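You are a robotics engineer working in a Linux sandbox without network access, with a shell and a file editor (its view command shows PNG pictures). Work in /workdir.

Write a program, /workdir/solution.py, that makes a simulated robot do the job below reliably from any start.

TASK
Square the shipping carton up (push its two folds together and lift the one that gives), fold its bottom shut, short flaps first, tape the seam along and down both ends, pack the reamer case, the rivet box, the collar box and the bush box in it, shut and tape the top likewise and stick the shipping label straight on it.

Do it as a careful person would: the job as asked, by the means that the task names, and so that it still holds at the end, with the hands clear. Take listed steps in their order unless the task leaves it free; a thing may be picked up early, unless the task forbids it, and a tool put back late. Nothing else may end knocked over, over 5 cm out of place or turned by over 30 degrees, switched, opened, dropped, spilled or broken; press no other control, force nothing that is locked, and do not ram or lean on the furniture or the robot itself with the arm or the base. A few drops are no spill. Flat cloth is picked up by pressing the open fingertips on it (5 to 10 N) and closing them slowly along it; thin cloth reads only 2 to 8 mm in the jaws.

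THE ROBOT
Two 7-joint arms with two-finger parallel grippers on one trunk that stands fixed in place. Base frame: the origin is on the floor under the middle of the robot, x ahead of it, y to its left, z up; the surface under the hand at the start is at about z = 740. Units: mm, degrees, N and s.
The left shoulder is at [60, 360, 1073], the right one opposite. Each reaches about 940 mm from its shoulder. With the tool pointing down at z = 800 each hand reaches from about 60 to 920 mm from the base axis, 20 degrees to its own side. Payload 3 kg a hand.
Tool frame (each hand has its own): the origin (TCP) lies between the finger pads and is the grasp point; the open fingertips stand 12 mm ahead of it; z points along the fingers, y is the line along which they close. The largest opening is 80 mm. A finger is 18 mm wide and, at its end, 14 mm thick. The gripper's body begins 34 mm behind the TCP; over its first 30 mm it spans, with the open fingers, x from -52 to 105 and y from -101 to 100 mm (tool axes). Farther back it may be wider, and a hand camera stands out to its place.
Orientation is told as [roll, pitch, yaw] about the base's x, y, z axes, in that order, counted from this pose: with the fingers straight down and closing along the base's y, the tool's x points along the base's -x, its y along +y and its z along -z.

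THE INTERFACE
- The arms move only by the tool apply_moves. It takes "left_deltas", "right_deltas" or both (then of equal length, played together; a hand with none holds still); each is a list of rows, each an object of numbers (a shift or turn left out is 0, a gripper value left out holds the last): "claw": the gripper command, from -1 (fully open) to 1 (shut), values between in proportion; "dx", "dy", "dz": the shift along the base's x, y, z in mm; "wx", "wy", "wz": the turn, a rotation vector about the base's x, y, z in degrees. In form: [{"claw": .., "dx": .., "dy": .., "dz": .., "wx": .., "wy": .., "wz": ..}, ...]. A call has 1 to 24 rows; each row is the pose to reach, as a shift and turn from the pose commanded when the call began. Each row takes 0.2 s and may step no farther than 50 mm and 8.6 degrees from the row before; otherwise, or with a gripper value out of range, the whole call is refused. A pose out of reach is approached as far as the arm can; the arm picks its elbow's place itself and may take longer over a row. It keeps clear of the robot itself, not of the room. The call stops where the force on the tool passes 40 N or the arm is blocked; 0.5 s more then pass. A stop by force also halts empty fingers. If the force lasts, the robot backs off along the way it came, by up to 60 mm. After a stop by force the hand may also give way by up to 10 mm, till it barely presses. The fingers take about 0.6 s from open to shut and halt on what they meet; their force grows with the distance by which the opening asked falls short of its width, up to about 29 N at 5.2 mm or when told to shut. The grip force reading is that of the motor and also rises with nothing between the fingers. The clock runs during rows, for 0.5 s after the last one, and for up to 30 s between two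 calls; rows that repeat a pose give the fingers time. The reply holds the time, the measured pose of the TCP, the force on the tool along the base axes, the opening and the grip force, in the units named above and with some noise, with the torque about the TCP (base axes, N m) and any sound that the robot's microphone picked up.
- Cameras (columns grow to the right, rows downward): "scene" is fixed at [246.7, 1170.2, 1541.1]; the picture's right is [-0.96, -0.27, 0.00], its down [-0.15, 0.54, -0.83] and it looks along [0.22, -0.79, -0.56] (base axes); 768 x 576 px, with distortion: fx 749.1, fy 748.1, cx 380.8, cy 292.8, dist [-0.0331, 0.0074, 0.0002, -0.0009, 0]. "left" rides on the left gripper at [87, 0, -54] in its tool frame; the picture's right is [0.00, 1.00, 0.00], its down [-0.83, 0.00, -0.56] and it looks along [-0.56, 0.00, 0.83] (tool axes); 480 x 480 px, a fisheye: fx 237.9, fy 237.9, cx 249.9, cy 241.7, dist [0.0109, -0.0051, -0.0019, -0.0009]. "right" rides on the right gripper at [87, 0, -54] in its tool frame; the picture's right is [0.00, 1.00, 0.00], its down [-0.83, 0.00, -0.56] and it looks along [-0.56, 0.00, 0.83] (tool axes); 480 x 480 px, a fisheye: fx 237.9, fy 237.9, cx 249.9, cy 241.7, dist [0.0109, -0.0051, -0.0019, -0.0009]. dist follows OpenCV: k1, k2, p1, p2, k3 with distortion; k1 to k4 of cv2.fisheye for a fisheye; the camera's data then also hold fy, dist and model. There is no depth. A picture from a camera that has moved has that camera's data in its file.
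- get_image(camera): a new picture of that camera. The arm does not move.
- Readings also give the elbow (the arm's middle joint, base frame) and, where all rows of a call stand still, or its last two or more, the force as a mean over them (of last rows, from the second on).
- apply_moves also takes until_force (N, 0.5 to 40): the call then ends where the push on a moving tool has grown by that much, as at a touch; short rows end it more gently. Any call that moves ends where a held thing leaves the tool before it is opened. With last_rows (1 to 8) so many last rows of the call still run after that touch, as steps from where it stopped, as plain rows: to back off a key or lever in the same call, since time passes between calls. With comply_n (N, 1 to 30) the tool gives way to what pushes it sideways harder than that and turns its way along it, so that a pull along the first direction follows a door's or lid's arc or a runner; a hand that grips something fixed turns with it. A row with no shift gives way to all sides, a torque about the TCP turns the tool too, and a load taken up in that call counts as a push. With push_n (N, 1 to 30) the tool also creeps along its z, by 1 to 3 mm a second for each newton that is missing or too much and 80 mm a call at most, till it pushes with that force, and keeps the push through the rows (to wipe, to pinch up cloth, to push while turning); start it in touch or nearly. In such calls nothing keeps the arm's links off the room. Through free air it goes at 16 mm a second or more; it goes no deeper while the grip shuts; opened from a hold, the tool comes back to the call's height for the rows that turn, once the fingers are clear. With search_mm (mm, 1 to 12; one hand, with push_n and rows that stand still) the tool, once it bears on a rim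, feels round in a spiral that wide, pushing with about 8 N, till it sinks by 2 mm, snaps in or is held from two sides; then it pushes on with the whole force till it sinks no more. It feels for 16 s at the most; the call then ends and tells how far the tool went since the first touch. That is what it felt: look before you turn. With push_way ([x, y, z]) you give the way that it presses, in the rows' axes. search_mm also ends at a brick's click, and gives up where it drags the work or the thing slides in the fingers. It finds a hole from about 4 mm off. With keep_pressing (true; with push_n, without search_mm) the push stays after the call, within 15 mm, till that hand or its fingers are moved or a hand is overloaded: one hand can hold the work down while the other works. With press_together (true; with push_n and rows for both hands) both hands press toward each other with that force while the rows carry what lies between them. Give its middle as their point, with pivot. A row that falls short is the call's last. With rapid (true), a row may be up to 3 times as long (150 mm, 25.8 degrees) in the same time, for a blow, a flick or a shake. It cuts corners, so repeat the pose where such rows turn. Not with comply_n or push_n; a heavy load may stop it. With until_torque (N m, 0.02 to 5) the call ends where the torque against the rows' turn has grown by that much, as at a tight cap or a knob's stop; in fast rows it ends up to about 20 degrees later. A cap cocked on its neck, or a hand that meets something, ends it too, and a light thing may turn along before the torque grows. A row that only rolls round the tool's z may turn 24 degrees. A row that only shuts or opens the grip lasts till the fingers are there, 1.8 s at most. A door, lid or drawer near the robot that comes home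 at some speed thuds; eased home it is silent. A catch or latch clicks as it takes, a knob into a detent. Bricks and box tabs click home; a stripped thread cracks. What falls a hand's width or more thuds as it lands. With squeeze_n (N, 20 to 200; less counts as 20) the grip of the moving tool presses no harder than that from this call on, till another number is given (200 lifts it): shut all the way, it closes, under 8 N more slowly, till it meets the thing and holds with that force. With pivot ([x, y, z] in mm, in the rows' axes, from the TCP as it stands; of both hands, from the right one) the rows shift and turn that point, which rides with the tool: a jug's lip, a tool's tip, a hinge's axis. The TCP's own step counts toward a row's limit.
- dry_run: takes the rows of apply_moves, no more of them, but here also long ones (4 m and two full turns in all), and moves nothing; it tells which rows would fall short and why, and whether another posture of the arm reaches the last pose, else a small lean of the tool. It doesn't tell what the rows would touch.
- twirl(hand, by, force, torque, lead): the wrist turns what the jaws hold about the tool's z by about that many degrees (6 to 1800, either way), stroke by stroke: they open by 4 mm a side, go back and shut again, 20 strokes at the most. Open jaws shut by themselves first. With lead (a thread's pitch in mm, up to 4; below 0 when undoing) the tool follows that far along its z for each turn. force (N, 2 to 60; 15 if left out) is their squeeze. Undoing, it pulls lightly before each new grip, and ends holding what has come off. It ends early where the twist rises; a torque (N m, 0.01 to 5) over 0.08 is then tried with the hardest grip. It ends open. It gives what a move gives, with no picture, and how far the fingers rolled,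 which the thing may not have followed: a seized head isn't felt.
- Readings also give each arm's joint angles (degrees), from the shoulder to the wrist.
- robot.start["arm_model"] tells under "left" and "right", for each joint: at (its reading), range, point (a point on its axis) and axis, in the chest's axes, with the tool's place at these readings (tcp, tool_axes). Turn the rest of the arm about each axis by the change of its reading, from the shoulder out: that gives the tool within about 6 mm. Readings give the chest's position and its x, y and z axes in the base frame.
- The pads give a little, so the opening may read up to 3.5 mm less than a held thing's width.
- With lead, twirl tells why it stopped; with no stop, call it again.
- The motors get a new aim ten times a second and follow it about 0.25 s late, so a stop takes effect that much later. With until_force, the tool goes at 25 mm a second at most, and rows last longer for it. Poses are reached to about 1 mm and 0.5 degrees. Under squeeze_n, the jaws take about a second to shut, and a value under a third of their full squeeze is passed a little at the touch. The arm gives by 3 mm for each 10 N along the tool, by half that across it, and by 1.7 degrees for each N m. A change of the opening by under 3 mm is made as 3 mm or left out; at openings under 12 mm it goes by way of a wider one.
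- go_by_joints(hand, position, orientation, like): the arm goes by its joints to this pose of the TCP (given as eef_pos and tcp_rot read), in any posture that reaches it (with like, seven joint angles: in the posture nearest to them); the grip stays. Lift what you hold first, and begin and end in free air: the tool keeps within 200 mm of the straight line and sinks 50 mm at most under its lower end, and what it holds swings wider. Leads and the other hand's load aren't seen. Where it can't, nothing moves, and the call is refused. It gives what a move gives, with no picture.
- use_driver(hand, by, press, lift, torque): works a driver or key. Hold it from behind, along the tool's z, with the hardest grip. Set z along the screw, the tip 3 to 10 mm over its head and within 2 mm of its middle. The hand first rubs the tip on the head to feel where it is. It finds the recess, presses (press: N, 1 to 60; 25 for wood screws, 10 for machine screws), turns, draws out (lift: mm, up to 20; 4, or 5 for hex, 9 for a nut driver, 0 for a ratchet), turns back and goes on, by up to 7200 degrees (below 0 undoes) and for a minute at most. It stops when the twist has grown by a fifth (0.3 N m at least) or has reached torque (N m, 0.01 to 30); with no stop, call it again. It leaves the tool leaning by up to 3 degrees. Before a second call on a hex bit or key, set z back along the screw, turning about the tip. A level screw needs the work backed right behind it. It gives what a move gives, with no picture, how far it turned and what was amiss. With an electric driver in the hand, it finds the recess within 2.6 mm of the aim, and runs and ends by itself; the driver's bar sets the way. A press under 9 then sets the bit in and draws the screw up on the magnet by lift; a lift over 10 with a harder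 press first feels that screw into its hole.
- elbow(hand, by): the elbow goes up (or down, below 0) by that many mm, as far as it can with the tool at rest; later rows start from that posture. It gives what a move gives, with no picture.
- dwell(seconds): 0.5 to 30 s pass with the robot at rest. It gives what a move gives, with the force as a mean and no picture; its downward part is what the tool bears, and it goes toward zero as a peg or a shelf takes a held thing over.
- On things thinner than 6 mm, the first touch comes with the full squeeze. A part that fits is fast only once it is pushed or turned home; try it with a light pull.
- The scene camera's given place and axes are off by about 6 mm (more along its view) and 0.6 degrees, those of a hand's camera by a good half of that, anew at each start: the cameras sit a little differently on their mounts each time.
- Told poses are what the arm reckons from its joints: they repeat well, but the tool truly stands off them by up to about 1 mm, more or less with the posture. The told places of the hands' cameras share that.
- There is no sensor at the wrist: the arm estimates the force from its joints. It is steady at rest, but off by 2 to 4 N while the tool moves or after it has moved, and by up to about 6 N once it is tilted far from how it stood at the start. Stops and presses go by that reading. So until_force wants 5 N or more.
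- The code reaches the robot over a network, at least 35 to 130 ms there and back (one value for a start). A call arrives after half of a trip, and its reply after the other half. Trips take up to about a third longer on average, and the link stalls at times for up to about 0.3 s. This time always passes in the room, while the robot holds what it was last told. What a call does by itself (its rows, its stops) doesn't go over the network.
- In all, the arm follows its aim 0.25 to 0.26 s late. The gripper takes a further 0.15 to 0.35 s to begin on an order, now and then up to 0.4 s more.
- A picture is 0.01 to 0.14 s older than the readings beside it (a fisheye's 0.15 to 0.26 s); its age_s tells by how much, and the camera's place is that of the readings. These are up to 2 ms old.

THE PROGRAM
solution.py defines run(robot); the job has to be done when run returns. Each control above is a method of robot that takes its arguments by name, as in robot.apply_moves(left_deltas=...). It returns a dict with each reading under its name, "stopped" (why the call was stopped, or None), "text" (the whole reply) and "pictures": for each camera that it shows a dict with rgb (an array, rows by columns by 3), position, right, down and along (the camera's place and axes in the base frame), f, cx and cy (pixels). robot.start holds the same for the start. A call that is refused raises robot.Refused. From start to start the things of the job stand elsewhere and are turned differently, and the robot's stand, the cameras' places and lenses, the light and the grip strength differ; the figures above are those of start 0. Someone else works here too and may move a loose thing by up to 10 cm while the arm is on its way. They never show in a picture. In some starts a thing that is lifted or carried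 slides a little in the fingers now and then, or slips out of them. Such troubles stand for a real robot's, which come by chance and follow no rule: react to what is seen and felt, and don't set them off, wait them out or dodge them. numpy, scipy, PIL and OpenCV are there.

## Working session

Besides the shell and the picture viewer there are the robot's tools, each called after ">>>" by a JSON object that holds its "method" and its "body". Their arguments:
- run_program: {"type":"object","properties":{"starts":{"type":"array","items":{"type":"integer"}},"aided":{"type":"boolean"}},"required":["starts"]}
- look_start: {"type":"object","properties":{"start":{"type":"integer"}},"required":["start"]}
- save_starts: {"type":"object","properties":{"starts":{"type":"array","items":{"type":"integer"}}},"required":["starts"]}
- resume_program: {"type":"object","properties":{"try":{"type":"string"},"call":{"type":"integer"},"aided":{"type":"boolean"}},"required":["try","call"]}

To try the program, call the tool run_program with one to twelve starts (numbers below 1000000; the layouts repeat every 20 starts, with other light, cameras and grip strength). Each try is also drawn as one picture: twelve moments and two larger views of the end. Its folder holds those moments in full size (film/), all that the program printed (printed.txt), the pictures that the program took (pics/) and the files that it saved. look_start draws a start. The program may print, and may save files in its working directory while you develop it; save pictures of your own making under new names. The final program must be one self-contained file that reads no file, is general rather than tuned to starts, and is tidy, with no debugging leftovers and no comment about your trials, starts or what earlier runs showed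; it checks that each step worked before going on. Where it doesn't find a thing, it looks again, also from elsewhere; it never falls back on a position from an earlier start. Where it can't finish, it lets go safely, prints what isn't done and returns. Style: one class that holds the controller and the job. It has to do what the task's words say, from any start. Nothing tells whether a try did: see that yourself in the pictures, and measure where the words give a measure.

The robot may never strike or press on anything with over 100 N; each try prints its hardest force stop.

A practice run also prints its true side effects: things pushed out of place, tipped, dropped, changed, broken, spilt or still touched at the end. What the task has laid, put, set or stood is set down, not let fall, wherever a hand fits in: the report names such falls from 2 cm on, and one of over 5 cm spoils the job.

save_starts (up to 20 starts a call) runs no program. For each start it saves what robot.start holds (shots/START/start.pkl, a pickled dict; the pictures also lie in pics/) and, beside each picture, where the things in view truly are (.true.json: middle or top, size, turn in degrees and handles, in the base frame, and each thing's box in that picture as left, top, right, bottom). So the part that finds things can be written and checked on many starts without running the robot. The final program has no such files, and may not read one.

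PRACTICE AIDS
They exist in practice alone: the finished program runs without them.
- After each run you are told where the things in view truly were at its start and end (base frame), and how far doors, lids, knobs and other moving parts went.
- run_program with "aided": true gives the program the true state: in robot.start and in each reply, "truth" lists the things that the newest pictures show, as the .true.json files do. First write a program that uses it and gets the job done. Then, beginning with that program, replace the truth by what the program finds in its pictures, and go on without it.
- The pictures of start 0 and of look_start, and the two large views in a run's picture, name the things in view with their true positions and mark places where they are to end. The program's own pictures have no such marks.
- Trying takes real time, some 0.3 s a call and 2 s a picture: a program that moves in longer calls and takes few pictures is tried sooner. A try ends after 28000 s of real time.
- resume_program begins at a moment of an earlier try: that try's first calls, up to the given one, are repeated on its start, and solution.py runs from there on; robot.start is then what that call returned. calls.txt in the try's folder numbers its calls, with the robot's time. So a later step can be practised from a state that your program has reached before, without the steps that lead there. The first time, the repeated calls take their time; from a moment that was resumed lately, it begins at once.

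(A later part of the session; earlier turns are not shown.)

```bash
cd /workdir/src; sed -n 1,470p p4_job.py
```

```text
    # ---------------------------------------------------------------- making room

    def footprint(self, name, pose=None):
        length, width, _ = self.sizes[name]
        pose = self.boxes[name] if pose is None else pose
        return rectangle(pose, -length / 2, length / 2, -width / 2, width / 2)

    def fixtures(self):
        """Outlines of what must stay where it is: gun, label feeder, and the leaflet with what it hides."""
        return [rectangle(self.gun, -62, 80, -14, 14), rectangle(self.gun, 77, 187, -30, 80),
                rectangle(self.gun, 187, 248, -46, 30), rectangle(self.label, -35, 86, -61, 61),
                place(self.leaflet, [(0, -215, 0), (300, -400, 0), (300, 400, 0), (0, 215, 0)])]

    def footprints(self, but):
        return [self.footprint(name) for name in self.boxes if name != but]

    def choose_spot(self):
        """Where the carton is worked on: clear of the fixtures, its near end within the gun's reach.

        Where the fixtures push it far to the left it stands at a slant, which spares the right wrist.
        """
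        for x in range(560, 400, -5):
            y = least = math.sqrt(248 ** 2 - (x - 365) ** 2) - 153
            while clearance(rim(rectangle(level(x, y, 0), -135, 135, -300, 110), 12), self.fixtures()[:4]) < 15:
                y += 5
            if clearance(rim(rectangle(level(x, y, 0), -135, 135, -260, 110)), self.fixtures()[4:]) > 25:
                break
        self.spot = np.array([max(x, self.near_edge + 130), y])
        self.slant = 9 * ramp(y - least, 30, 90) * ramp(-x, -550, -520)

    def home(self, height):
        return level(*self.spot, TABLE + height, self.slant)

    def slide_path(self, flat):
        """Poses of the flat carton on its way to the working spot, kept off the fixtures."""
        start, goal = flat @ shift(75, 0, 0), level(*self.spot, TABLE, -90) @ shift(75, 0, 0)

        def path(bulge):
            return [frame(math.sin(math.pi * share) ** 0.5 * bulge) @ blend(start, goal, share)
                    @ shift(-75, 0, 0) for share in np.linspace(0, 1, 13)]

        def merit(bulge):
            rims = [rim(rectangle(pose, -105, 255, -126, 126), 10) for pose in path(bulge)[1:]]
            return min(clearance(np.concatenate(rims), self.fixtures()), 20) - 0.05 * np.abs(bulge).sum()

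        return path(max((np.array([x, y, 0]) for x in range(-90, 1, 30) for y in (0, 30, 60)), key=merit))

    def swept(self):
        """Outlines of where the carton and the hands will be while it is slid, squared, turned and packed."""
        outlines = [outline for pose in (level(*self.spot, TABLE), self.home(0))
                    for outline in (rectangle(pose, -160, 160, -270, 100), place(pose, LEFT_HAND_SWEEP))]
        if self.foot is None:
            outlines += [rectangle(pose, -105, 255, -126, 126) for pose in self.slide_path(self.carton)]
        return outlines

    def reach(self, hand, poses):
        """How far the least convenient of some poses lies within the reach of an arm."""
        return min(min(250 - abs(self.stretch(hand, pose) - 545), 125 - abs(self.heading(hand, pose) + 45 * SIDE[hand]))
                   for pose in poses)

    def room(self, poses, opening, target, carton=None):
        """Least room between a hand in some poses and all things but its target."""
        fingers = rim(rectangle(shift(0, 0, 12), -10, 10, -opening / 2 - 14, opening / 2 + 14), 3)
        body = rim(np.array(HAND_BODY, float), 3)
        points = np.concatenate([place(pose, [*fingers, *body, *(body - 60 * Z)]) for pose in poses])
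        solids = [(self.footprint(name), self.sizes[name][2]) for name in self.boxes if name != target]
        solids += list(zip(self.fixtures(), (45, 58, 58, 76)))[3 * (target == "tape gun"):]
        solids.append((rectangle(self.label, -58, 0, -39, 39), 76))
        rooms = [clearance(points[points[:, 2] < TABLE + height + 4], [outline]) for outline, height in solids]
        x, y, z = place(np.linalg.inv(self.leaflet), points).T
        rooms.append(np.maximum(np.abs(y) - 217, 0.59 * z - 0.81 * x - 4).min())
        if self.foot or carton is not None:
            x, y, z = place(np.linalg.inv(self.carton if self.foot else carton), points).T
            flare = 58 * (self.flaps == SPREAD or not self.foot) * np.interp(z, (48, 95, 115, 125), (0, 1, 1, 0))
            rooms.append(np.max([np.abs(x) - 111, np.abs(y) - 80 - flare, z - 130], 0).min())
        return min(rooms)

    def in_the_way(self, name):
        return clearance(rim(self.footprint(name)), self.swept()) < 8 or self.best_grasp(name, True).room < 4

    def make_room(self):
        """Set the boxes aside that lie in the way or could not be taken for packing."""
        self.stand_by()
        views = self.look(*HANDS)
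        for name in self.boxes:
            self.find_box(name, views, good=0.25)
        for _ in range(12):
            blocking = [name for name in self.boxes if self.in_the_way(name)]
            if not blocking:
                return
            self.set_aside(min(blocking, key=lambda name: self.best_grasp(name, False).cost
                               - 0.2 * self.boxes[name][1, 3]))
        raise Trouble("the boxes could not be moved out of the way")

    def free_place(self, name):
        others, fixtures, swept, options = self.footprints(name), self.fixtures(), self.swept(), []
        for x, y, yaw in itertools.product(np.arange(self.near_edge + 50, 760, 15),
                                           np.arange(self.spot[1] + 130, self.left_edge - 30, 15), (0, 90)):
            pose = level(x, y, TABLE + self.sizes[name][2], yaw)
            edge = rim(self.footprint(name, pose), 4)
            room = min(clearance(edge, others) - 30, clearance(edge, fixtures) - 35,
                       edge[:, 0].min() - self.near_edge - 20, self.left_edge - edge[:, 1].max() - 20)
            if room > -20:
                cramped = max(0, 320 - math.hypot(x - 60, y - 360))
                remote = abs(y - self.left_edge) + abs(x - self.spot[0] - 50) / 4
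                options.append((min(room, 8) - 0.3 * cramped - 0.01 * remote, pose))
        for _, pose in sorted(options, key=lambda option: -option[0]):
            if clearance(rim(self.footprint(name, pose)), swept) > 15 and self.best_grasp(name, True, pose).room > 12:
                return pose
        raise Trouble(f"there is no free place for the {name}")

    # ---------------------------------------------------------------- handling the boxes, with the left hand

    def best_grasp(self, name, packing, box=None):
        """The best grasp on a box: shallow and at its set place for packing, else deep and anywhere.

        A grip names the size that the jaws span and how far toward the camera they take it.
        """
        box, size, depth = self.boxes[name] if box is None else box, self.sizes[name], 9 if packing else 18
        grips = [(1, offset) for offset in (0, -8, 8, -16, 16)] + [(0, 0)] * (size[0] <= 70)
        carton, options = self.home(53) if packing else None, []
        grips, pitches = ([PACKED[name][0]], [0]) if packing else (grips, (0, 18, 35))
        for (across, offset), way, pitch, lean in itertools.product(grips, (-1, 1), pitches, (0, -5, 5, -10, 10)):
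            upright = box @ turn(Z, 90 * (1 - across)) @ tool((way * offset, 0, 12 - depth + abs(lean) / 4), -Z, way * X)
            pose, upright = upright @ turn(X, lean) @ turn(Y, pitch), upright @ turn(Y, pitch)
            opening = min(80, size[across] + 16)
            room = min(self.room(descent(pose), opening, name, carton), self.reach("left", descent(pose)))
            cost = (30 * max(0, 8 - room) + abs(self.heading("left", pose) + 40) / 4
                    + max(0, 320 - self.stretch("left", shift(0, 0, 90) @ pose))
                    + 2 * abs(lean) + pitch + 3 * abs(offset) * (not packing) + 50 * (1 - across))
            options.append(SimpleNamespace(cost=cost, room=room, upright=upright, pose=pose, opening=opening,
                                           span=size[across], depth=depth))
        return min(options, key=lambda option: option.cost)

    def carry(self, goal, **options):
        """Lead the left hand low over the boxes where its way is clear, else above everything."""
        start = self.aim["left"]
        for height in (0, 830, 900, 960, 1040):
            corners = [start] + self.route("left", goal, max(height, goal[2, 3]))
            way = [blend(*pair, share) for pair in zip(corners[1:3], corners[2:4]) for share in np.linspace(0.1, 1, 10)]
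            short = np.linalg.norm(goal[:2, 3] - start[:2, 3]) < 20 and apart(start, goal)[1] < 15
            if short or height and self.room(way + raised(way, -35), 80, self.load.get("left", [""])[0]) > 12:
                break
        self.travel(left=goal, height=max(height, goal[2, 3]), **options)

    def hover(self, name, packing):
        """Follow a box until it is seen where it was expected. Returns the grasp, if there is room for one."""
        self.park("right")
        moved = True
        for _ in range(6):
            before, grasp = self.boxes[name], self.best_grasp(name, packing)
            if grasp.room < 0 or not moved:
                return grasp if grasp.room >= 0 else None
            self.carry(shift(0, 0, 90) @ grasp.pose, opening=grasp.opening, hold=1)
            views = self.look("left")
            self.find_box(name, views)
            self.check_neighbours(name, views)
            moved = apart(before, self.boxes[name])[0] > 15
        raise Trouble(f"the {name} does not stay in one place")

    def pick(self, name, grasp):
        """Grasp a box and lift it. Returns the tool's pose in the frame of the box's top."""
        clear = grasp.depth + 8 + max(0, 36 - self.sizes[name][2])
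        self.carry(shift(0, 0, clear) @ grasp.pose, opening=grasp.opening, mm=25)
        require(not self.move(left=grasp.pose, mm=5, hold=1, until_force=10), f"the fingers missed the {name}")
        require(abs(self.grip("left", 0, 3) - grasp.span) < 5, f"the fingers did not close on the {name}")
        box, held = self.boxes[name], np.linalg.inv(self.boxes[name]) @ grasp.upright
        self.load["left"] = name, lambda: self.set_down(name, held, box)
        self.move(left=shift(0, 0, 45) @ grasp.pose, mm=15)
        require(self.opening("left") > grasp.span - 5, f"the {name} slipped out")
        return held

    def release(self, hand, extra):
        self.grip(hand, min(80, self.opening(hand) + extra))
        del self.load[hand]

    def set_down(self, name, held, box):
        pose = max((box @ turn(Z, half) @ held for half in (0, 180)),
                   key=lambda pose: min(8, self.room(descent(pose), self.opening("left") + 14, name),
                                        self.reach("left", descent(pose)))
                   - abs(self.heading("left", pose) + 40) / 120)
        self.carry(shift(0, 0, 16) @ pose)
        self.move(left=shift(0, 0, -1) @ pose, mm=4, hold=1, until_force=8)
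        self.release("left", 14)
        self.move(left=shift(0, 0, 90) @ pose, hold=1)
        self.boxes[name] = box

    def plan_drag(self, hand, name, top, outline, others, grasp_room):
        """Poses of a hand that draws a thing by its top to where grasp_room, given the shift, is larger."""
        options = []
        for angle, distance in itertools.product(range(0, 360, 20), (50, 90, 130)):
            way = rot(Z, angle) @ X
            poses = [leaning(way, 32, top + (10 + step) * way) for step in np.linspace(0, distance, 5)]
            edge = np.concatenate([rim(outline) + share * distance * way for share in (0.3, 0.65, 1)])
            room = min(10, self.room(poses + raised(poses, 15) + descent(poses[-1]), 20, name),
                       clearance(edge, others), self.reach(hand, poses + descent(poses[-1])),
                       edge[:, 0].min() - self.near_edge, self.left_edge - edge[:, 1].max())
            options.append((room, distance, frame(distance * way), poses))
        room, _, step, poses = max(sorted(options, key=lambda option: -option[0])[:16],
                                   key=lambda option: 3 * option[0] - option[1] / 20 + min(grasp_room(option[2]), 25))
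        require(room > -8, f"there is no room to get at the {name}")
        return step, poses

    def drag(self, hand, name, poses, push):
        self.one(hand, raised([poses[-1], poses[0]], 40), opening=20, mm=25)
        require(self.one(hand, shift(0, 0, -12) @ poses[0], mm=4, until_force=7), f"the fingers missed the {name}")
        self.one(hand, self.aim[hand], hold=3, push_n=push, push_way=[0, 0, -1])
        self.one(hand, frame(gap(poses[0], poses[-1])[0]) @ self.aim[hand], mm=10, push_n=push, push_way=[0, 0, -1])
        self.aim[hand] = self.pose(hand)
        self.one(hand, raised(poses[-1:], 20) + raised(poses[-1:], 150), opening=20, hold=1)

    def set_aside(self, name):
        """Carry a box to a free place or, if there is no room to grasp it, draw it into the open."""
        grasp, box = self.hover(name, False), self.boxes[name]
        if grasp:
            goal = self.free_place(name)
            self.set_down(name, self.pick(name, grasp), goal)
            self.find_box(name, self.look("left"))
            return
        step, poses = self.plan_drag("left", name, box[:3, 3], self.footprint(name), self.footprints(name) + self.fixtures(),
                                     lambda step: self.best_grasp(name, False, step @ box).room)
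        self.carry(shift(0, 0, 150) @ poses[-1], opening=80, hold=1)
        self.find_box(name, self.look("left"), good=0.25)
        if apart(box, self.boxes[name])[0] < 12:
            self.drag("left", name, poses, 9)
            self.boxes[name] = step @ box

    # ---------------------------------------------------------------- squaring and turning

    def slide_flat(self):
        """Press the fingertips of both hands on the flat carton and slide it to the working spot."""
        def hands(pose, height):
            return [pose @ between @ tool(125 * outward + height * Z, -Z, outward) for outward in (-X, X)]

        for _ in range(8):
            before, between = self.carton, shift(75, 0, 0) @ turn(Z, wrap(-90 - yaw_of(self.carton)) / 2)
            self.travel(*hands(before, 160), height=900, opening=60, hold=1)
            self.find_flat(self.look(*HANDS), around(place(before, (75, 0, 0)), 120))
            path = self.slide_path(self.carton)
            far, angle = apart(path[0], path[-1])
            if far < 10 and angle < 3:
                return
            if apart(before, self.carton)[0] > 20:
                if any(self.in_the_way(name) for name in self.boxes):
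                    self.make_room()
                continue
            self.both([hands(self.carton, 45)])
            self.both([hands(self.carton, 24)], mm=5)
            self.both([hands(self.carton, 24)], hold=5, push_n=9)
            self.both([hands(pose, 24) for pose in path], mm=15, deg=5, hold=1, push_n=9)
            self.both([hands(path[-1], 80)], hold=1)
            self.aim = {hand: self.pose(hand) for hand in HANDS}
            self.carton = path[-1]
        raise Trouble("the flat carton could not be slid to the working spot")

    @staticmethod
    def on_folds(flat, angle, lift, pinch, lean_left=0.0, lean_right=0.0):
        """Both hands on the folds of a carton opened by angle, its front wall lifted by lift."""
        corner = np.array([105, 0, 3 * max(cos(lift), cos(angle - lift))])
        first = corner + 210 * np.array([-cos(lift), 0, sin(lift)])
        second = corner + 150 * np.array([cos(angle - lift), 0, sin(angle - lift)])
        inward = pinch * (second - first) / np.linalg.norm(second - first)
        card_left = 3 * max(sin(lift + lean_left), sin(angle - lift - lean_left))
        card_right = 3 * max(sin(angle - lift + lean_right), sin(lift - lean_right))
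        left = frame(first + inward, rot(Y, -lean_left)) @ tool((-9 - card_left, 0, 11), -Z, -X)
        right = frame(second - inward, rot(Y, lean_right)) @ tool(
            (9 + card_right, 0, 11 - 5 * min(1, angle / 30) * (angle > lift)), -Z, X)
        left[2, 3] = max(left[2, 3], 1.5 + 12 * cos(lean_left) + 9 * sin(lean_left))
        return flat @ left, flat @ right

    def square(self, overbend=134):
        """Push the folds together, lift the one that gives, and bend past square so that it stays."""
        if self.flat is not None and self.is_square():
            return
        self.make_room()
        self.slide_flat()
        flat = self.flat = self.carton

        def beside(off, height):
            return (flat @ tool((-105 - off, 0, height), -Z, -X), flat @ tool((255 + off, 0, height), -Z, X))

        def opened(angle, lift=None):
            if lift is None:
                lift = np.interp(angle, (22, 40, 60, 90, 110, 130, 150), (22, 28, 30, 39, 48, 62, 74))
            return self.on_folds(flat, angle, lift, 1.5, min(42, max(0, angle - lift - 47)), max(0, lift - 47))

        self.stand_by(yaw=90, opening=60)
        self.both([beside(22, 150), beside(22, 30)])
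        self.both([beside(22, 14)], mm=8)
        self.both([beside(9, 14)], mm=4)
        self.both([self.on_folds(flat, 0, 0, 11)], mm=2, hold=2)
        self.both([self.on_folds(flat, a, a, pinch) for a, pinch in ((3, 11), (7, 11), (14, 6), (22, 3))], mm=3)
        self.both([self.on_folds(flat, a, lift, 3) for a, lift in ((30, 26), (40, 28), (50, 29))], mm=8)
        self.both([opened(angle) for angle in np.linspace(60, overbend, 10)], mm=12, hold=1)
        self.call("dwell", seconds=20)
        self.both([opened(angle) for angle in np.linspace(overbend, 104, 6)]
                  + [opened(*pair) for pair in np.linspace((104, 45), (88, 4), 5)], mm=15, hold=1)
        outward = flat[:3, 0]
        self.move(right=frame(55 * outward - 5 * Z) @ self.aim["right"], mm=8)
        self.move(left=frame(-25 * outward) @ self.aim["left"], mm=6, hold=1)
        require(self.is_square(), "the carton did not stay square")

    def is_square(self):
        """Whether the carton stands squared where it lay flat."""
        self.carton, self.foot = self.flat @ shift(12, 0, 78) @ turn(X, 90), 126
        with contextlib.suppress(Trouble):
            if abs(self.find_carton(OPEN).shear) < 11:
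                return True
        self.carton, self.foot, self.flaps = self.flat, None, None
        return False

    def tip_over(self, start, half_width, across, grasp, goal, turning=90):
        """Pinch two walls, turn the carton about the line between the hands and set it down at goal.

        start has x from the left hand to the right one and z up; its -y side comes up.
        across holds the carton's reach from that line toward +y and toward -z.
        """
        up = rot(X, 0.39 * turning or -30 * (start[0, 3] < 450)) @ Z

        def hands(pose, off):
            pair = []
            for outward in (-X, X):
                z, x = -(outward + up) * sin(45), (outward - up) * sin(45)
                pair.append(pose @ tool(outward * (half_width + off) + (0, *grasp) - 12 * z + 9 * x, z, x))
            return pair

        path = []
        for share in np.linspace(0, 1, 16):
            angle = share * turning
            height = TABLE + across[0] * sin(angle) + across[1] * cos(angle) + 10
            where = start[:2, 3] + (goal - start[:2, 3]) * share
            yaw = self.slant - 90 + wrap(yaw_of(start) + 90 - self.slant) * (1 - share)
            path.append(level(*where, height, yaw) @ turn(X, -angle))
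        self.stand_by(yaw=90, opening=52)
        self.both([raised(hands(start, 45), 60), hands(start, 30)])
        self.both([hands(start, 10)], mm=10, hold=2)
        free = self.force("right") - self.force("left")
        for off in (-4, -6, -8):
            self.both([hands(start, off)], mm=2.5, hold=2)
            pinch = (self.force("right") - self.force("left") - free) @ start[:3, 0] / 2
            if pinch > 7:
                break
        require(pinch > 4, "the hands found no hold on the carton")
        self.both([hands(pose, off) for pose in path], mm=15, hold=1)
        landed = shift(0, 0, -9.5) @ path[-1]
        self.both([hands(landed, off)], mm=4, hold=1)
        self.both([hands(landed, 30)], mm=8)
        self.both([raised(hands(landed, 60), 50)])

    def put_right(self):
        """Lift the standing carton back to the working spot if it has come off it."""
        home = self.home(self.foot)
        far, angle = apart(self.carton, home)
        if far > 25 or angle > 8:
            self.tip_over(self.carton @ turn(Z, -90), 78, (108, self.foot), (0, 18), self.spot, 0)
            self.carton = home
            self.find_carton(self.flaps)

    def stand_up(self):
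        """Stand the tube on its top flaps."""
        self.tip_over(self.carton @ turn(X, -90), 108, (126, 78), (0, 25), self.spot)
        self.carton = self.home(self.foot) @ turn(Z, -90)
        self.find_carton(OPEN)

    def swing_round(self):
        """Turn the carton by a flap until its seam will point at the robot."""
        grasp, goal = tool((0, 76.5, 113), -Z, X), self.home(self.foot) @ turn(Z, 180)
        self.stand_by(yaw=90, opening=40)
        self.move(right=[self.carton @ shift(0, 0, 60) @ grasp, self.carton @ grasp])
        require(self.grip("right", 0, 4) < 6, "the fingers missed the flap")
        self.move(right=[blend(self.carton, goal, share) @ shift(0, 0, 1) @ grasp
                         for share in np.linspace(0, 1, 13)], mm=20, hold=1)
        self.grip("right", 30)
        self.move(right=goal @ shift(0, 0, 60) @ grasp)
        self.carton = goal @ turn(Z, 180)
        self.find_carton(OPEN)

    def lay_down(self):
        """First quarter turn, about the long walls' middles: the taped end goes toward the leaflet."""
        self.put_right()
        self.tip_over(self.carton @ turn(Z, -90), 78, (108, 126), (0, 15), self.spot + (20, 0))
        self.carton = shift(20, 0, 0) @ self.home(108) @ turn(Y, 90)
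        self.find_carton(CLOSED)

    def set_upright(self):
        """Second quarter turn: the taped end goes down."""
        self.tip_over(self.carton @ turn(Y, -90) @ turn(Z, -90), 78, (54, 108), (-25, 0), self.spot)
        self.carton, self.foot = self.home(53), 53
        self.find_carton(OPEN)

    # ---------------------------------------------------------------- folding

    def on_long_flap(self, outward, angle, reach, lean, off=0.0, inside=False):
        """Fingers on a long flap that is folded in by angle, reach from its hinge, off short of it."""
        hinge = 75 * outward + 51 * Z
        along, face = Z * cos(angle) - outward * sin(angle), outward * cos(angle) + Z * sin(angle)
        x, z = outward * cos(lean) - Z * sin(lean), -outward * sin(lean) - Z * cos(lean)
        if inside and angle + lean > 0:
            tip = hinge + 75 * along - off * x + (75 - reach) * z
        elif inside:
            tip = hinge + reach * along - off * face
        elif angle + lean < 90:
            tip = hinge + reach * along + (3 + off) * face + 18 * x
        else:
            tip = hinge + (reach - 18) * along + (3 + off) * face
        return self.carton @ leaning(outward, lean, tip)

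    def spread(self):
        """Bend both long flaps out, which makes room for the hands."""
        def hands(angle, off=0.0):
            return [self.on_long_flap(outward, angle, 55, 35, off, True) for outward in (Y, -Y)]

        self.put_right()
        self.stand_by(yaw=90, opening=60)
        self.both([raised(hands(0, -60), 70), raised(hands(0, 8), 35), hands(0, 8)])
        self.both([hands(angle) for angle in np.linspace(0, -90, 10)], hold=14)
        self.both([hands(angle) for angle in (-70, -50, -30)]
                  + [raised(hands(-30, -20), 50), raised(hands(-30, -80), 80)])
        require(self.find_carton(SPREAD).long_flaps.max() < -25, "the long flaps did not stay bent out")

    def fold_short_flaps(self):
        """Each hand takes one flap, so that their pushes cancel."""
        def hands(angle, off=0.0, height=0.0):
            reach = np.interp(angle, (0, 30, 55, 80), (60, 56, 40, 33))
            pair = []
            for end, outward in ((-X, Y), (X, -Y)):
                along, face = Z * cos(angle) - end * sin(angle), end * cos(angle) + Z * sin(angle)
                tip = (159 if angle <= 90 else 145) * end + (47 + height) * Z + reach * along + (3 + off) * face
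                pair.append(self.carton @ leaning(outward, 30, tip))
            return pair

        self.both([hands(0, 20, 75), hands(0, 12)], opening=80)
        self.both([hands(angle) for angle in (0, 8, 16, 24, 32, 42, 52, 62, 72, 81, 90, 100, 110)], mm=8, hold=10)
        self.both([hands(90), hands(70), hands(50), hands(50, 0, 70)])

    def fold_long_flaps(self):
        """The right hand keeps the short flaps down until the left long flap covers them."""
        def holder(height, y=-40):
            return self.carton @ leaning(-Y, 10, (0, y, height))

        def on(outward, angle, off=0.0):
            return self.on_long_flap(outward, angle, 62, 55, off)

        def approach(outward):
            return [shift(0, 0, 50) @ on(outward, -55, 45), on(outward, -55, 45), on(outward, -55, 8)]

        self.move(left=[shift(0, 130, 0) @ self.aim["left"], approach(Y)[0]])
        self.move(left=approach(Y)[1:], right=[holder(150), holder(105)])
        self.move(right=holder(42), mm=10, hold=1)
        self.move(left=[on(Y, angle) for angle in np.linspace(-50, 70, 13)], hold=1)
        self.move(right=[holder(95), holder(130, -130)] + approach(-Y))
        self.move(left=[on(Y, angle) for angle in (78, 86, 95)], hold=1)
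        self.move(right=[on(-Y, angle) for angle in np.linspace(-50, 95, 15)], hold=1)
        self.call("dwell", seconds=4)
        self.both([(on(Y, angle), on(-Y, angle)) for angle in (80, 65, 50, 35)] + [(on(Y, 35, 60), on(-Y, 35, 60))])

    def fold(self):
        self.stand_by(yaw=90)
        self.fold_short_flaps()
        self.fold_long_flaps()
        seen = self.find_carton(FOLDED)
        require(seen.long_flaps.min() > 25 and seen.short_flaps.min() > 50, "the flaps did not stay folded")

    # ---------------------------------------------------------------- taping

    def gun_pose(self, hold, x, y, z, lean):
        """Tool pose that puts the roller at x, y, z of the carton, the handle leaning toward the robot."""
        along = np.array([sin(lean), 0, -cos(lean)])
        return self.carton @ frame((x, y, z), np.stack([along, np.cross(-Y, along), -Y], 1)) @ hold
```

```bash
cd /workdir/src; sed -n 470,940p p4_job.py
```

```text
    @staticmethod
    def gun_grasp(gun, x, way, height=0.0, lean=0.0):
        return level(*gun[:3, 3], yaw_of(gun)) @ tool((x, 0, height + abs(lean) / 4), -Z, way * X) @ turn(X, lean)

    def gun_room(self, poses):
        return min(self.room(poses, 50, "tape gun"), self.reach("right", poses), 10)

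    def search_gun(self):
        """Look all round the carton for a gun that has fallen."""
        views, window = [], np.append(self.table()[:3], self.carton[1, 3] + 170)
        for outlooks in (GUN_OUTLOOKS, OUTLOOKS):
            views += [view for outlook in outlooks for view in self.look_over(*outlook)]
            gun, fit = locate_tilted_gun(views, window)
            if fit > 0.6:
                break
        require(fit > 0.45, "the tape gun cannot be found")
        self.gun = gun
        self.park("left")

    def hover_gun(self):
        """Follow the gun with the right hand until it is seen where it was expected. True if it lies flat."""
        searched = False
        for _ in range(6):
            before = self.gun
            if before[1, 3] > self.spot[1] - 300:
                self.park("left")
            above = max((self.gun_grasp(before, *grip, height) for height in (190, 270) for grip in ((88, -1), (40, 1))),
                        key=lambda pose: self.gun_room([pose]))
            self.travel(right=above, height=1040, opening=56, hold=1)
            views = self.look("right")
            gun, fit = locate_gun(views, around(before[:, 3], 120))
            label, label_fit = locate_label(views, around(self.label[:, 3], 120))
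            self.label = label if label_fit > 0.35 else self.label
            far, angle = apart(before, gun)
            if fit > 0.5 or fit > 0.3 and far < 20 and angle < 12:
                self.gun = gun
                if far < 25:
                    return True
            elif not searched:
                self.search_gun()
                searched = True
            else:
                return False
            if abs(self.gun[2, 2]) < 0.9:
                return False
        raise Trouble("the tape gun does not stay in one place")

    @staticmethod
    def gun_swing(gun, x, way, top):
        """Tool poses that raise the handle, held at x, by top degrees while the roller stays on the table."""
        return [level(*gun[:3, 3], yaw_of(gun))
                @ shift(236 - (236 - x) * cos(angle), 0, (247 - x) * sin(angle) + 29 * (cos(angle) - 1))
                @ turn(Y, -angle / 3 if top > 60 else angle / 2) @ tool((0, 0, 0), -Z, way * X)
                for angle in range(0, top + 1, 10)]

    def open_place(self, holds):
        """A place with room all round, where a gun is in reach by tool poses given in its frame, and by its end."""
        taken = self.fixtures()[3:] + self.footprints(None) + [rectangle(self.carton, -108, 108, -78, 78)]
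        holds = holds + self.gun_swing(np.eye(4), -42, -1, 90)[::9]

        def merit(gun):
            edge = rim(rectangle(gun, -100, 250, -85, 85))
            return min(clearance(edge, taken), self.reach("right", [gun @ hold for hold in holds]) - 30,
                       *(edge[:, :2].min(0) - (self.near_edge, self.gun_home[1, 3] - 150)))

        spots = itertools.product(range(350, 701, 50), range(-500, -149, 50))
        return max((level(*spot, TABLE + 29, yaw) for spot in spots for yaw in range(-180, 180, 30)), key=merit)

    def grasp_gun(self, pose, put_down, width=22):
        self.travel(right=shift(0, 0, 60) @ pose, height=950, opening=min(80, width + 28))
        self.move(right=pose, mm=5, hold=1, until_force=10)
        require(self.aim["right"][2, 3] < pose[2, 3] + 6, "the fingers missed the tape gun")
        require(abs(self.grip("right", 0, 4) - width) < 0.14 * width + 25 * abs(pose[2, 1]),
                "the fingers did not close on the tape gun")
        self.load["right"] = "tape gun", put_down

    def gun_lift(self):
        """How far a fallen gun must be lifted to clear all on its way."""
        return 100 if self.gun[1, 3] < self.carton[1, 3] - 150 else self.foot + 135

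    def release_gun(self, pose, gun):
        self.move(right=shift(0, 0, -1) @ pose, mm=4, hold=1, until_force=12)
        self.release("right", 34)
        self.move(right=shift(0, 0, 150) @ pose)
        self.gun = gun

    def shift_gun(self, x, way, top, lean):
        """Carry a fallen gun to its place, or into the open if it cannot be held there as for taping.

        Held far from the roll it pivots in the fingers; hung upright, it can be laid on its other side.
        """
        holds, height = self.gun_swing(np.eye(4), x, way if top < 90 else -way, top), self.gun_lift()
        goal = self.gun_home
        if (x, way) != (GUN_GRIP, -1):
            goal = self.open_place([holds[0], holds[-1], shift(0, 0, height) @ holds[-1]])
        up, down = self.gun_swing(self.gun, x, way, top), [goal @ hold for hold in holds]

        def put_down():
            above = shift(0, 0, height) @ down[-1]
            if top:
                self.move(right=frame(above[:3, 3], self.aim["right"][:3, :3]))
            self.travel(right=above, height=0, mm=40, deg=8)
            self.move(right=down[:0:-1] if top else raised(down, 15), mm=25)
            self.release_gun(down[0], goal)

        self.grasp_gun(self.gun_grasp(self.gun, x, way, lean=lean), put_down)
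        self.move(right=up[1:] + raised(up[-1:], 30) + raised(up[-1:], height), mm=25)
        put_down()

    def tip_gun(self, pose, way):
        """Carry a gun that stands on the rim of its roll into the open, and tip it on to its side plate."""
        hold, height = shift(GUN_ROLL[0], 0, 30) @ turn(X, 45) @ tool((0, 0, 35), -Z, way * X), self.gun_lift()
        goal = self.open_place([hold, shift(0, 0, height + 30) @ hold])
        down = goal @ hold

        def put_down():
            self.travel(right=shift(0, 0, height + 30) @ down, height=0, mm=40, deg=8)
            self.move(right=shift(0, 0, 60) @ down, mm=25)
            self.move(right=shift(0, 0, -5) @ down, mm=5, until_force=7)
            self.release("right", 30)
            self.move(right=[self.aim["right"] @ shift(0, 0, -70), shift(0, 0, 170) @ down], mm=10)
            self.gun = goal

        self.grasp_gun(pose, put_down, 54)
        self.move(right=[pose @ shift(0, 0, -40), shift(0, 0, height) @ pose @ shift(0, 0, -40)], mm=25)
        put_down()

    def best_gun_grip(self, gun):
        """The room round the best grip on a fallen gun, and the way to move it with that grip."""
        options = []
        if abs(gun[2, 2]) < 0.6:
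            middle = level(*place(gun, GUN_ROLL), math.degrees(math.atan2(-gun[0, 2], gun[1, 2])))
            slope = np.clip(math.degrees(math.atan(-gun[2, 0] / (gun[:3, 0] @ middle[:3, 0]))), -40, 40)
            for way, pitch in itertools.product((-1, 1), (slope, slope - 15, slope + 15)):
                pose = middle @ turn(Y, pitch) @ tool((0, 0, 35), -Z, way * X)
                room = self.gun_room(descent(pose))
                options.append((min(room, 6) - abs(pitch) / 20, room, functools.partial(self.tip_gun, pose, way)))
        else:
            places = ((-42, 90), (25, 30)) if gun[2, 2] < 0 else ((GUN_GRIP, 0), (25, 30), (-42, 40))
            for (rank, (x, top)), way, lean in itertools.product(enumerate(places), (-1, 1), (0, -8, 8, -16, 16)):
                room = self.gun_room(descent(self.gun_grasp(gun, x, way, lean=lean)))
                options.append((min(room, 6) - rank - abs(lean) / 8, room,
                                functools.partial(self.shift_gun, x, way, top, lean)))
        return max(options, key=lambda option: option[0])[1:]

    def drag_gun(self):
        top = place(self.gun, GUN_ROLL) + np.interp(abs(self.gun[2, 2]), (0.6, 1), (55, 32)) * Z
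        others = [self.fixtures()[3], rectangle(self.leaflet, 10, 200, -215, 215), rectangle(self.carton, -80, 80, -50, 50)]
        step, poses = self.plan_drag("right", "tape gun", top, place(self.gun, GUN_OUTLINE), others,
                                     lambda step: self.best_gun_grip(step @ self.gun)[0])
        self.travel(right=shift(0, 0, 100) @ poses[-1], height=1040, opening=20)
        self.drag("right", "tape gun", poses, 20)
        self.gun = step @ self.gun

    def stow_gun(self):
        """See that the gun lies in its place. If it has fallen, fetch it; if it is upside down, hang it over."""
        for count in range(9):
            flat = self.hover_gun()
            far, angle = apart(self.gun, self.gun_home)
            if flat and far < 30 and angle < 15:
                self.gun_home = None
                return
            room, fetch = self.best_gun_grip(self.gun)
            if (flat or abs(self.gun[2, 2]) < 0.6) and room > (0 if count < 4 else -10):
                fetch()
            else:
                self.drag_gun()
        raise Trouble("the tape gun could not be put back")

    def beside_carton(self, hold=GUN_HOLD):
        """Tool pose that holds the gun upright beside the carton, its roller on the table."""
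        return self.gun_pose(hold, 0, -160, 11 - self.foot, 10)

    def gun_way(self, gun, x):
        """Tool poses that swing the gun, held at x, from lying to beside the carton, low over all below."""
        held = tool((x, 0, 0), -Z, -X)
        lying, upright = gun @ held, self.beside_carton() @ shift(GUN_GRIP - x, 0, 0)
        shape = np.concatenate([rim(GUN_OUTLINE + height * Z, 4) for height in (-29, 29)])
        way = [shift(0, 0, 14) @ lying]
        for share in np.linspace(0, 1, 18):
            pose = frame(blend(lying, upright, share ** 2)[:3, 3], blend(lying, upright, share)[:3, :3])
            points = place(pose @ np.linalg.inv(held), shape)
            off_feeder = (np.abs(place(np.linalg.inv(self.label), points)[:, :2] - (15, 0)) - (72, 61)).max(1)
            floor = TABLE + 14 + 78 * ramp(-off_feeder, -30, -10)
            way.append(shift(0, 0, (floor - points[:, 2]).max()) @ pose)
        return way

    def gun_grip(self):
        return held_at(*self.look("right"), self.pose("right"))

    def return_gun(self, x=GUN_GRIP):
        """Swing the gun, held at x, back into its place, or into the open if it has slid far in the fingers."""
        x = min(x, self.gun_grip()[0])
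        goal = self.gun_home if x > 30 else self.open_place([tool((x, 0, 0), -Z, -X)])
        way = self.gun_way(goal, x)
        at_carton = self.aim["right"][1, 3] > way[-1][1, 3] + 40
        self.travel(right=way[-1], height=at_carton * (way[-1][2, 3] + self.foot + 110))
        self.move(right=way[::-1], mm=45, deg=8.4)
        self.release_gun(shift(0, 0, -14) @ way[0], goal)

    def gun_droop(self, lying):
        """How the gun has pivoted in the fingers, given how far its handle was from the camera as it lay."""
        x, distance = self.gun_grip()
        require(x == GUN_GRIP, "the tape gun has slid in the fingers")
        return turn(Y, np.clip(0.57 * (distance - lying), -15, 8))

    def feel_roller(self, touching):
        """Lower the roller to where it should touch. Returns how much farther than reckoned it stands out."""
        self.move(right=shift(0, 0, 9) @ touching, mm=20, hold=2)
        free = self.force("right")[2]
        require(self.move(right=shift(0, 0, -12) @ touching, mm=1, until_force=6), "the tape gun has slipped")
        self.call("dwell", seconds=0.5)
        return self.pose("right")[2, 3] - touching[2, 3] + 0.05 * (self.force("right")[2] - free)

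    def run_tape(self, lying):
        """Up the far wall, along the seam, down the near wall, and tilt the gun to cut.

        A weak grip presses the roller on the far wall only if the hand twists and wedges the handle,
        which then creeps out of the fingers. Returns where along its handle the gun is held in the end.
        """
        droop, twist = self.gun_droop(lying), np.clip(1.6 * (31 - self.now["right_grip_force"]), 0, 21)
        hold = shift(-self.feel_roller(self.beside_carton(GUN_HOLD @ droop)), 0, 0) @ GUN_HOLD

        def gun(x, z, lean, y=0.0):
            return self.gun_pose(hold @ droop, x, y, z, lean)

        def on_far_wall(z, angle):
            pose = gun(103, z, 6)
            return frame(pose[:3, 3], rot(self.carton[:3, 1], angle) @ pose[:3, :3])

        def on_both_flaps(height):
            return self.carton @ leaning(-X, 10, (-72, 0, height))

        def on_left_flap(height, y=55):
            return self.carton @ leaning(Y, 50, (0, y, height))

        self.move(left=[on_both_flaps(170), on_both_flaps(110)], opening=60)
        self.move(left=on_both_flaps(58), mm=10)
        self.move(left=on_both_flaps(47), mm=2, hold=1)
        self.move(right=[gun(30, 40 - self.foot, 10, -160), gun(136, 6, 6, -130), gun(132, 6, 6)], hold=1)
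        droop = self.gun_droop(lying)
        self.move(right=[on_far_wall(6, 0), on_far_wall(6 + twist / 4, twist)], mm=4, deg=4, hold=2)
        self.move(right=on_far_wall(46 + twist / 4, twist), mm=4, hold=1)
        hold = shift(-twist / 2, 0, 0) @ hold
        self.move(right=[on_far_wall(46, 0), gun(106, 54, 6), gun(108, 60, 6), gun(108, 68, 8)], mm=3, deg=4)
        hold = shift(-self.feel_roller(gun(102, 62.5, 10)), 0, 0) @ hold
        self.move(left=on_both_flaps(47), mm=3)
        self.move(right=gun(62, 61, 10), mm=7)
        self.move(left=[on_both_flaps(90), on_left_flap(110, 70), on_left_flap(70)])
        self.move(left=on_left_flap(45), opening=80, mm=5, hold=1)
        self.move(right=[gun(0, 58.5, 25), gun(-60, 56.5, 38), gun(-104, 56, 42)], mm=10)
        self.move(right=[gun(-112, 66, 48), gun(-118, 64, 58), gun(-122, 58, 70), gun(-122, 44, 80)],
                  mm=5, deg=6, hold=2)
        free = self.force("right")
        for deeper in (0, 2.5, 2.5):
            hold = shift(deeper, 0, 0) @ hold
            self.move(right=gun(-113, 44, 80), mm=2, hold=2)
            if (free - self.force("right")) @ self.carton[:3, 0] > 5:
                break
        self.move(right=gun(-113, 0, 80), mm=4, hold=1)
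        self.move(right=[gun(-119, 0, 70), gun(-118, 0, 55)], deg=6)
        self.sounds = ""
        for lean in (46, 39, 32):
            if "snap" not in self.sounds:
                self.move(right=gun(-117, 0, lean), deg=4, hold=1)
        self.move(right=[gun(-150, 0, 40), gun(-150, 110, 25)], mm=25)
        self.raise_elbow("right")
        self.move(left=[on_left_flap(90), on_left_flap(170, 160)],
                  right=[gun(-100, 120, 15, -40), gun(-20, 105, 10, -160)])
        self.raise_elbow("right")
        return 236 + hold[0, 3]

    def is_taped(self):
        seen = self.find_carton(CLOSED)
        return seen.long_flaps.min() > 62 and taped_share(seen.views, self.carton) > 0.6

    def tape(self):
        if self.gun_home is not None:
            if self.is_taped():
                return
            self.stand_by(yaw=50)
            self.stow_gun()
            self.find_carton(FOLDED)
        self.put_right()
        self.stand_by(yaw=50)
        require(self.hover_gun(), "the tape gun does not lie flat")
        self.gun_home = self.gun
        self.grasp_gun(self.gun_grasp(self.gun, GUN_GRIP, -1), self.return_gun)
        _, lying = self.gun_grip()
        self.move(right=self.gun_way(self.gun, GUN_GRIP), mm=45, deg=8.4)
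        self.return_gun(self.run_tape(lying))
        require(self.is_taped(), "the tape does not run along the seam and down both ends")

    # ---------------------------------------------------------------- packing

    def pack(self, name):
        """Lower a box into the carton, the hand's body between the short flaps or over the long ones."""
        _, point, camera, pitch = PACKED[name]
        over = self.carton @ tool((*point[:2], 165), -Z, camera) @ turn(Y, pitch)
        self.park("right")
        if name in self.tumbled:
            self.travel(left=over, opening=80, hold=1)
            if seen_inside(*self.look("left"), self.carton, name) > 200:
                del self.boxes[name]
                return
            self.find_box(name, self.look_over(*OUTLOOKS[1]), self.table())
        for _ in range(5):
            grasp = self.hover(name, True)
            if grasp:
                break
            self.set_aside(name)
        require(grasp, f"there is no room to grasp the {name}")
        self.pick(name, grasp)
        pose = shift(0, 0, point[2] - 165 + self.sizes[name][2] - BOXES[name][2]) @ over
        self.travel(left=over, height=over[2, 3] + 30)
        self.move(left=shift(0, 0, -55) @ over, mm=20)
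        self.move(left=pose, mm=5, hold=1, until_force=12)
        require(self.aim["left"][2, 3] < pose[2, 3] + 12, f"the {name} does not go into the carton")
        self.release("left", 8)
        self.tumbled.add(name)
        self.move(left=over, mm=20, hold=1)
        pose, _, _, fit = locate_carton(self.look("left"), self.carton, -self.foot, SPREAD, 15)
        if fit < 0.3 or apart(pose, self.carton)[0] > 3 or len(self.boxes) == 1:
            self.find_carton(SPREAD)
        del self.boxes[name]

    # ---------------------------------------------------------------- labelling

    @staticmethod
    def at_edge(origin, pitch, x, z):
        """Tool that points along x of a frame and down by pitch, one finger over the other."""
        along = np.array([cos(pitch), 0, -sin(pitch)])
        return origin @ tool(np.array([x, 0, z]) - 12 * along, along, -Y)

    def take_label(self):
        """Pinch the end of the label that stands out from the feeder and peel it off."""
        def at(x, z):
            return self.at_edge(self.label, 57, x, z)

        for _ in range(5):
            before = self.label
            self.travel(right=self.label @ tool((-30, 0, 140), -Z, -X), opening=40, hold=1)
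            self.find_label(self.look("right"), around(before[:, 3], 120))
            if apart(before, self.label)[0] < 25:
                break
        self.go_by_joints("right", at(-55, 130), ELBOW_OUT)
        self.move(right=at(-55, 3), mm=20)
        self.move(right=at(-31, 3), mm=4, until_force=10)
        self.move(right=at(-27, 15.5), mm=3, hold=1)
        for opening in (28, 20, 12, 0):
            self.grip("right", opening, 3)
        self.move(right=[at(-26, 33), at(-12, 72), at(-8, 130)], mm=6, hold=1)
        _, still_there = locate_label(self.look("right"), around(self.label[:, 3], 20))
        require(still_there < 0.3, "the label stayed on its feeder")

    def label_place(self):
        return self.carton @ shift(0, 36.5, 52)

    def on_label(self, x, height):
        return self.label_place() @ leaning(rot(Z, 45) @ X, 35, (x, 0, height))

    def lay_label(self):
        """Lay the label's free end down until it lies straight, and pin it while the fingers let go."""
        aim = self.label_place()
        for again in (True, True, True, False):
            way = [self.at_edge(aim, *step) for step in ((35, -21, 110), (35, -19, 70), (38, -25, 50), (48, -29, 34))]
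            self.travel(right=way[0], height=0, hold=2)
            self.move(right=way[1:], mm=5, hold=2)
            self.move(right=self.at_edge(aim, 50, -30, 12), mm=1.5, until_force=5)
            seen, fit = locate_label_end(*self.look("right"), self.label_place())
            far, angle = apart(seen, self.label_place())
            if not again or fit < 0.45 or far < 6 and angle < 1.6:
                break
            self.move(right=way[::-1], mm=8)
            aim = self.label_place() @ np.linalg.inv(seen) @ aim
        self.travel(left=self.on_label(38, 14) @ shift(0, 0, -90), opening=20)
        self.move(left=self.on_label(38, 14), mm=15)
        self.move(left=self.on_label(38, -8), mm=3, until_force=7)
        self.move(left=shift(0, 0, -4) @ self.aim["left"], hold=2)
        self.move(right=shift(0, 0, 4) @ self.aim["right"], opening=12, hold=3)
        self.move(right=self.at_edge(aim, 50, -60, 30), mm=3)
        self.move(right=self.at_edge(aim, 50, -110, 100), mm=15)
        self.stand_by(["right"], yaw=50)

    def press_label(self):
        self.travel(left=self.on_label(38, 15), height=900, opening=20)
        for x in (38, 0, -36):
            self.move(left=self.on_label(x, 15))
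            self.move(left=self.on_label(x, -8), mm=3, until_force=8)
            self.move(left=self.on_label(x, 15))
        self.travel(left=self.label_place() @ tool((0, 0, 140), -Z, Y), height=0, opening=80, hold=1)
        seen, fit = locate_label(self.look("left"), around(self.carton[:, 3], 80), 106, 0)
        require(fit > 0.35 and abs(wrap(yaw_of(seen) - yaw_of(self.carton), 180)) < 6,
                "the label does not lie straight on the carton")

    def stick_label(self):
        self.stand_by(yaw=50)
        self.take_label()
        self.lay_label()

    # ---------------------------------------------------------------- the job

    def lower(self, hand):
        """Lower what a hand holds until it touches down, wherever that is."""
        self.one(hand, shift(0, 0, TABLE + 15 - self.aim[hand][2, 3]) @ self.aim[hand], mm=5, until_force=8)

    def let_go(self):
        """After a mishap: put down what is still held, open the hands and draw them clear."""
        self.call("dwell", seconds=0.5)
        for hand, (name, put_down) in list(self.load.items()):
            for way_down in (put_down, put_down, functools.partial(self.lower, hand)):
                with contextlib.suppress(Trouble, self.robot.Refused):
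                    if hand in self.load and self.opening(hand) > 10:
                        self.raise_elbow(hand)
                        self.one(hand, shift(0, 0, max(0, 1000 - self.aim[hand][2, 3])) @ self.aim[hand], mm=20)
                        way_down()
            if self.load.pop(hand, None):
                self.tumbled.add(name)
        for hand in HANDS:
            with contextlib.suppress(Trouble, self.robot.Refused):
                self.grip(hand, min(80, self.opening(hand) + 20))
                self.one(hand, self.aim[hand] @ shift(0, 0, -50 * (self.aim[hand][2, 3] < 1020)), mm=15)
        for hand in HANDS:
            with contextlib.suppress(Trouble, self.robot.Refused):
                self.travel(**{hand: self.aside(hand, 50)}, height=1040)
            with contextlib.suppress(Trouble, self.robot.Refused):
                if self.aim[hand][2, 3] > 850:
                    self.go_by_joints(hand, self.aside(hand, 50), ELBOW_UP)

    def attempt(self, step, tries=6):
        """Run a step; after a mishap let go, see how the carton stands and try again."""
        before = self.carton, self.foot, self.flaps
        for count in range(1, tries + 1):
            try:
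                if count > 1:
                    self.carton, self.foot, self.flaps = before
                    if self.foot:
                        self.find_carton(self.flaps)
                return step()
            except (Trouble, self.robot.Refused) as trouble:
                print(f"Trouble: {trouble}")
                self.let_go()
                if count == tries:
                    raise

    def work(self, first=0):
        plan = [
            ("square the carton up", [self.survey, self.square]),
            ("fold the bottom shut", [self.stand_up, self.swing_round, self.spread, self.fold]),
            ("tape the bottom", [self.tape, self.stow_gun]),
            ("turn the carton over", [self.lay_down, self.set_upright, self.spread]),
            *((f"pack the {name}", [functools.partial(self.pack, name)]) for name in PACKED),
            ("shut the top", [self.fold]),
            ("tape the top", [self.tape, self.stow_gun]),
            ("stick the label on", [self.stick_label, self.press_label, self.stand_by]),
        ]
        for index, (_, steps) in list(enumerate(plan))[first:]:
            try:
                for step in steps:
                    self.attempt(step)
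            except (Trouble, self.robot.Refused):
                print("Not done: " + "; ".join(task for task, _ in plan[index:]))
                return
        print("The carton is packed, taped and labelled.")
```

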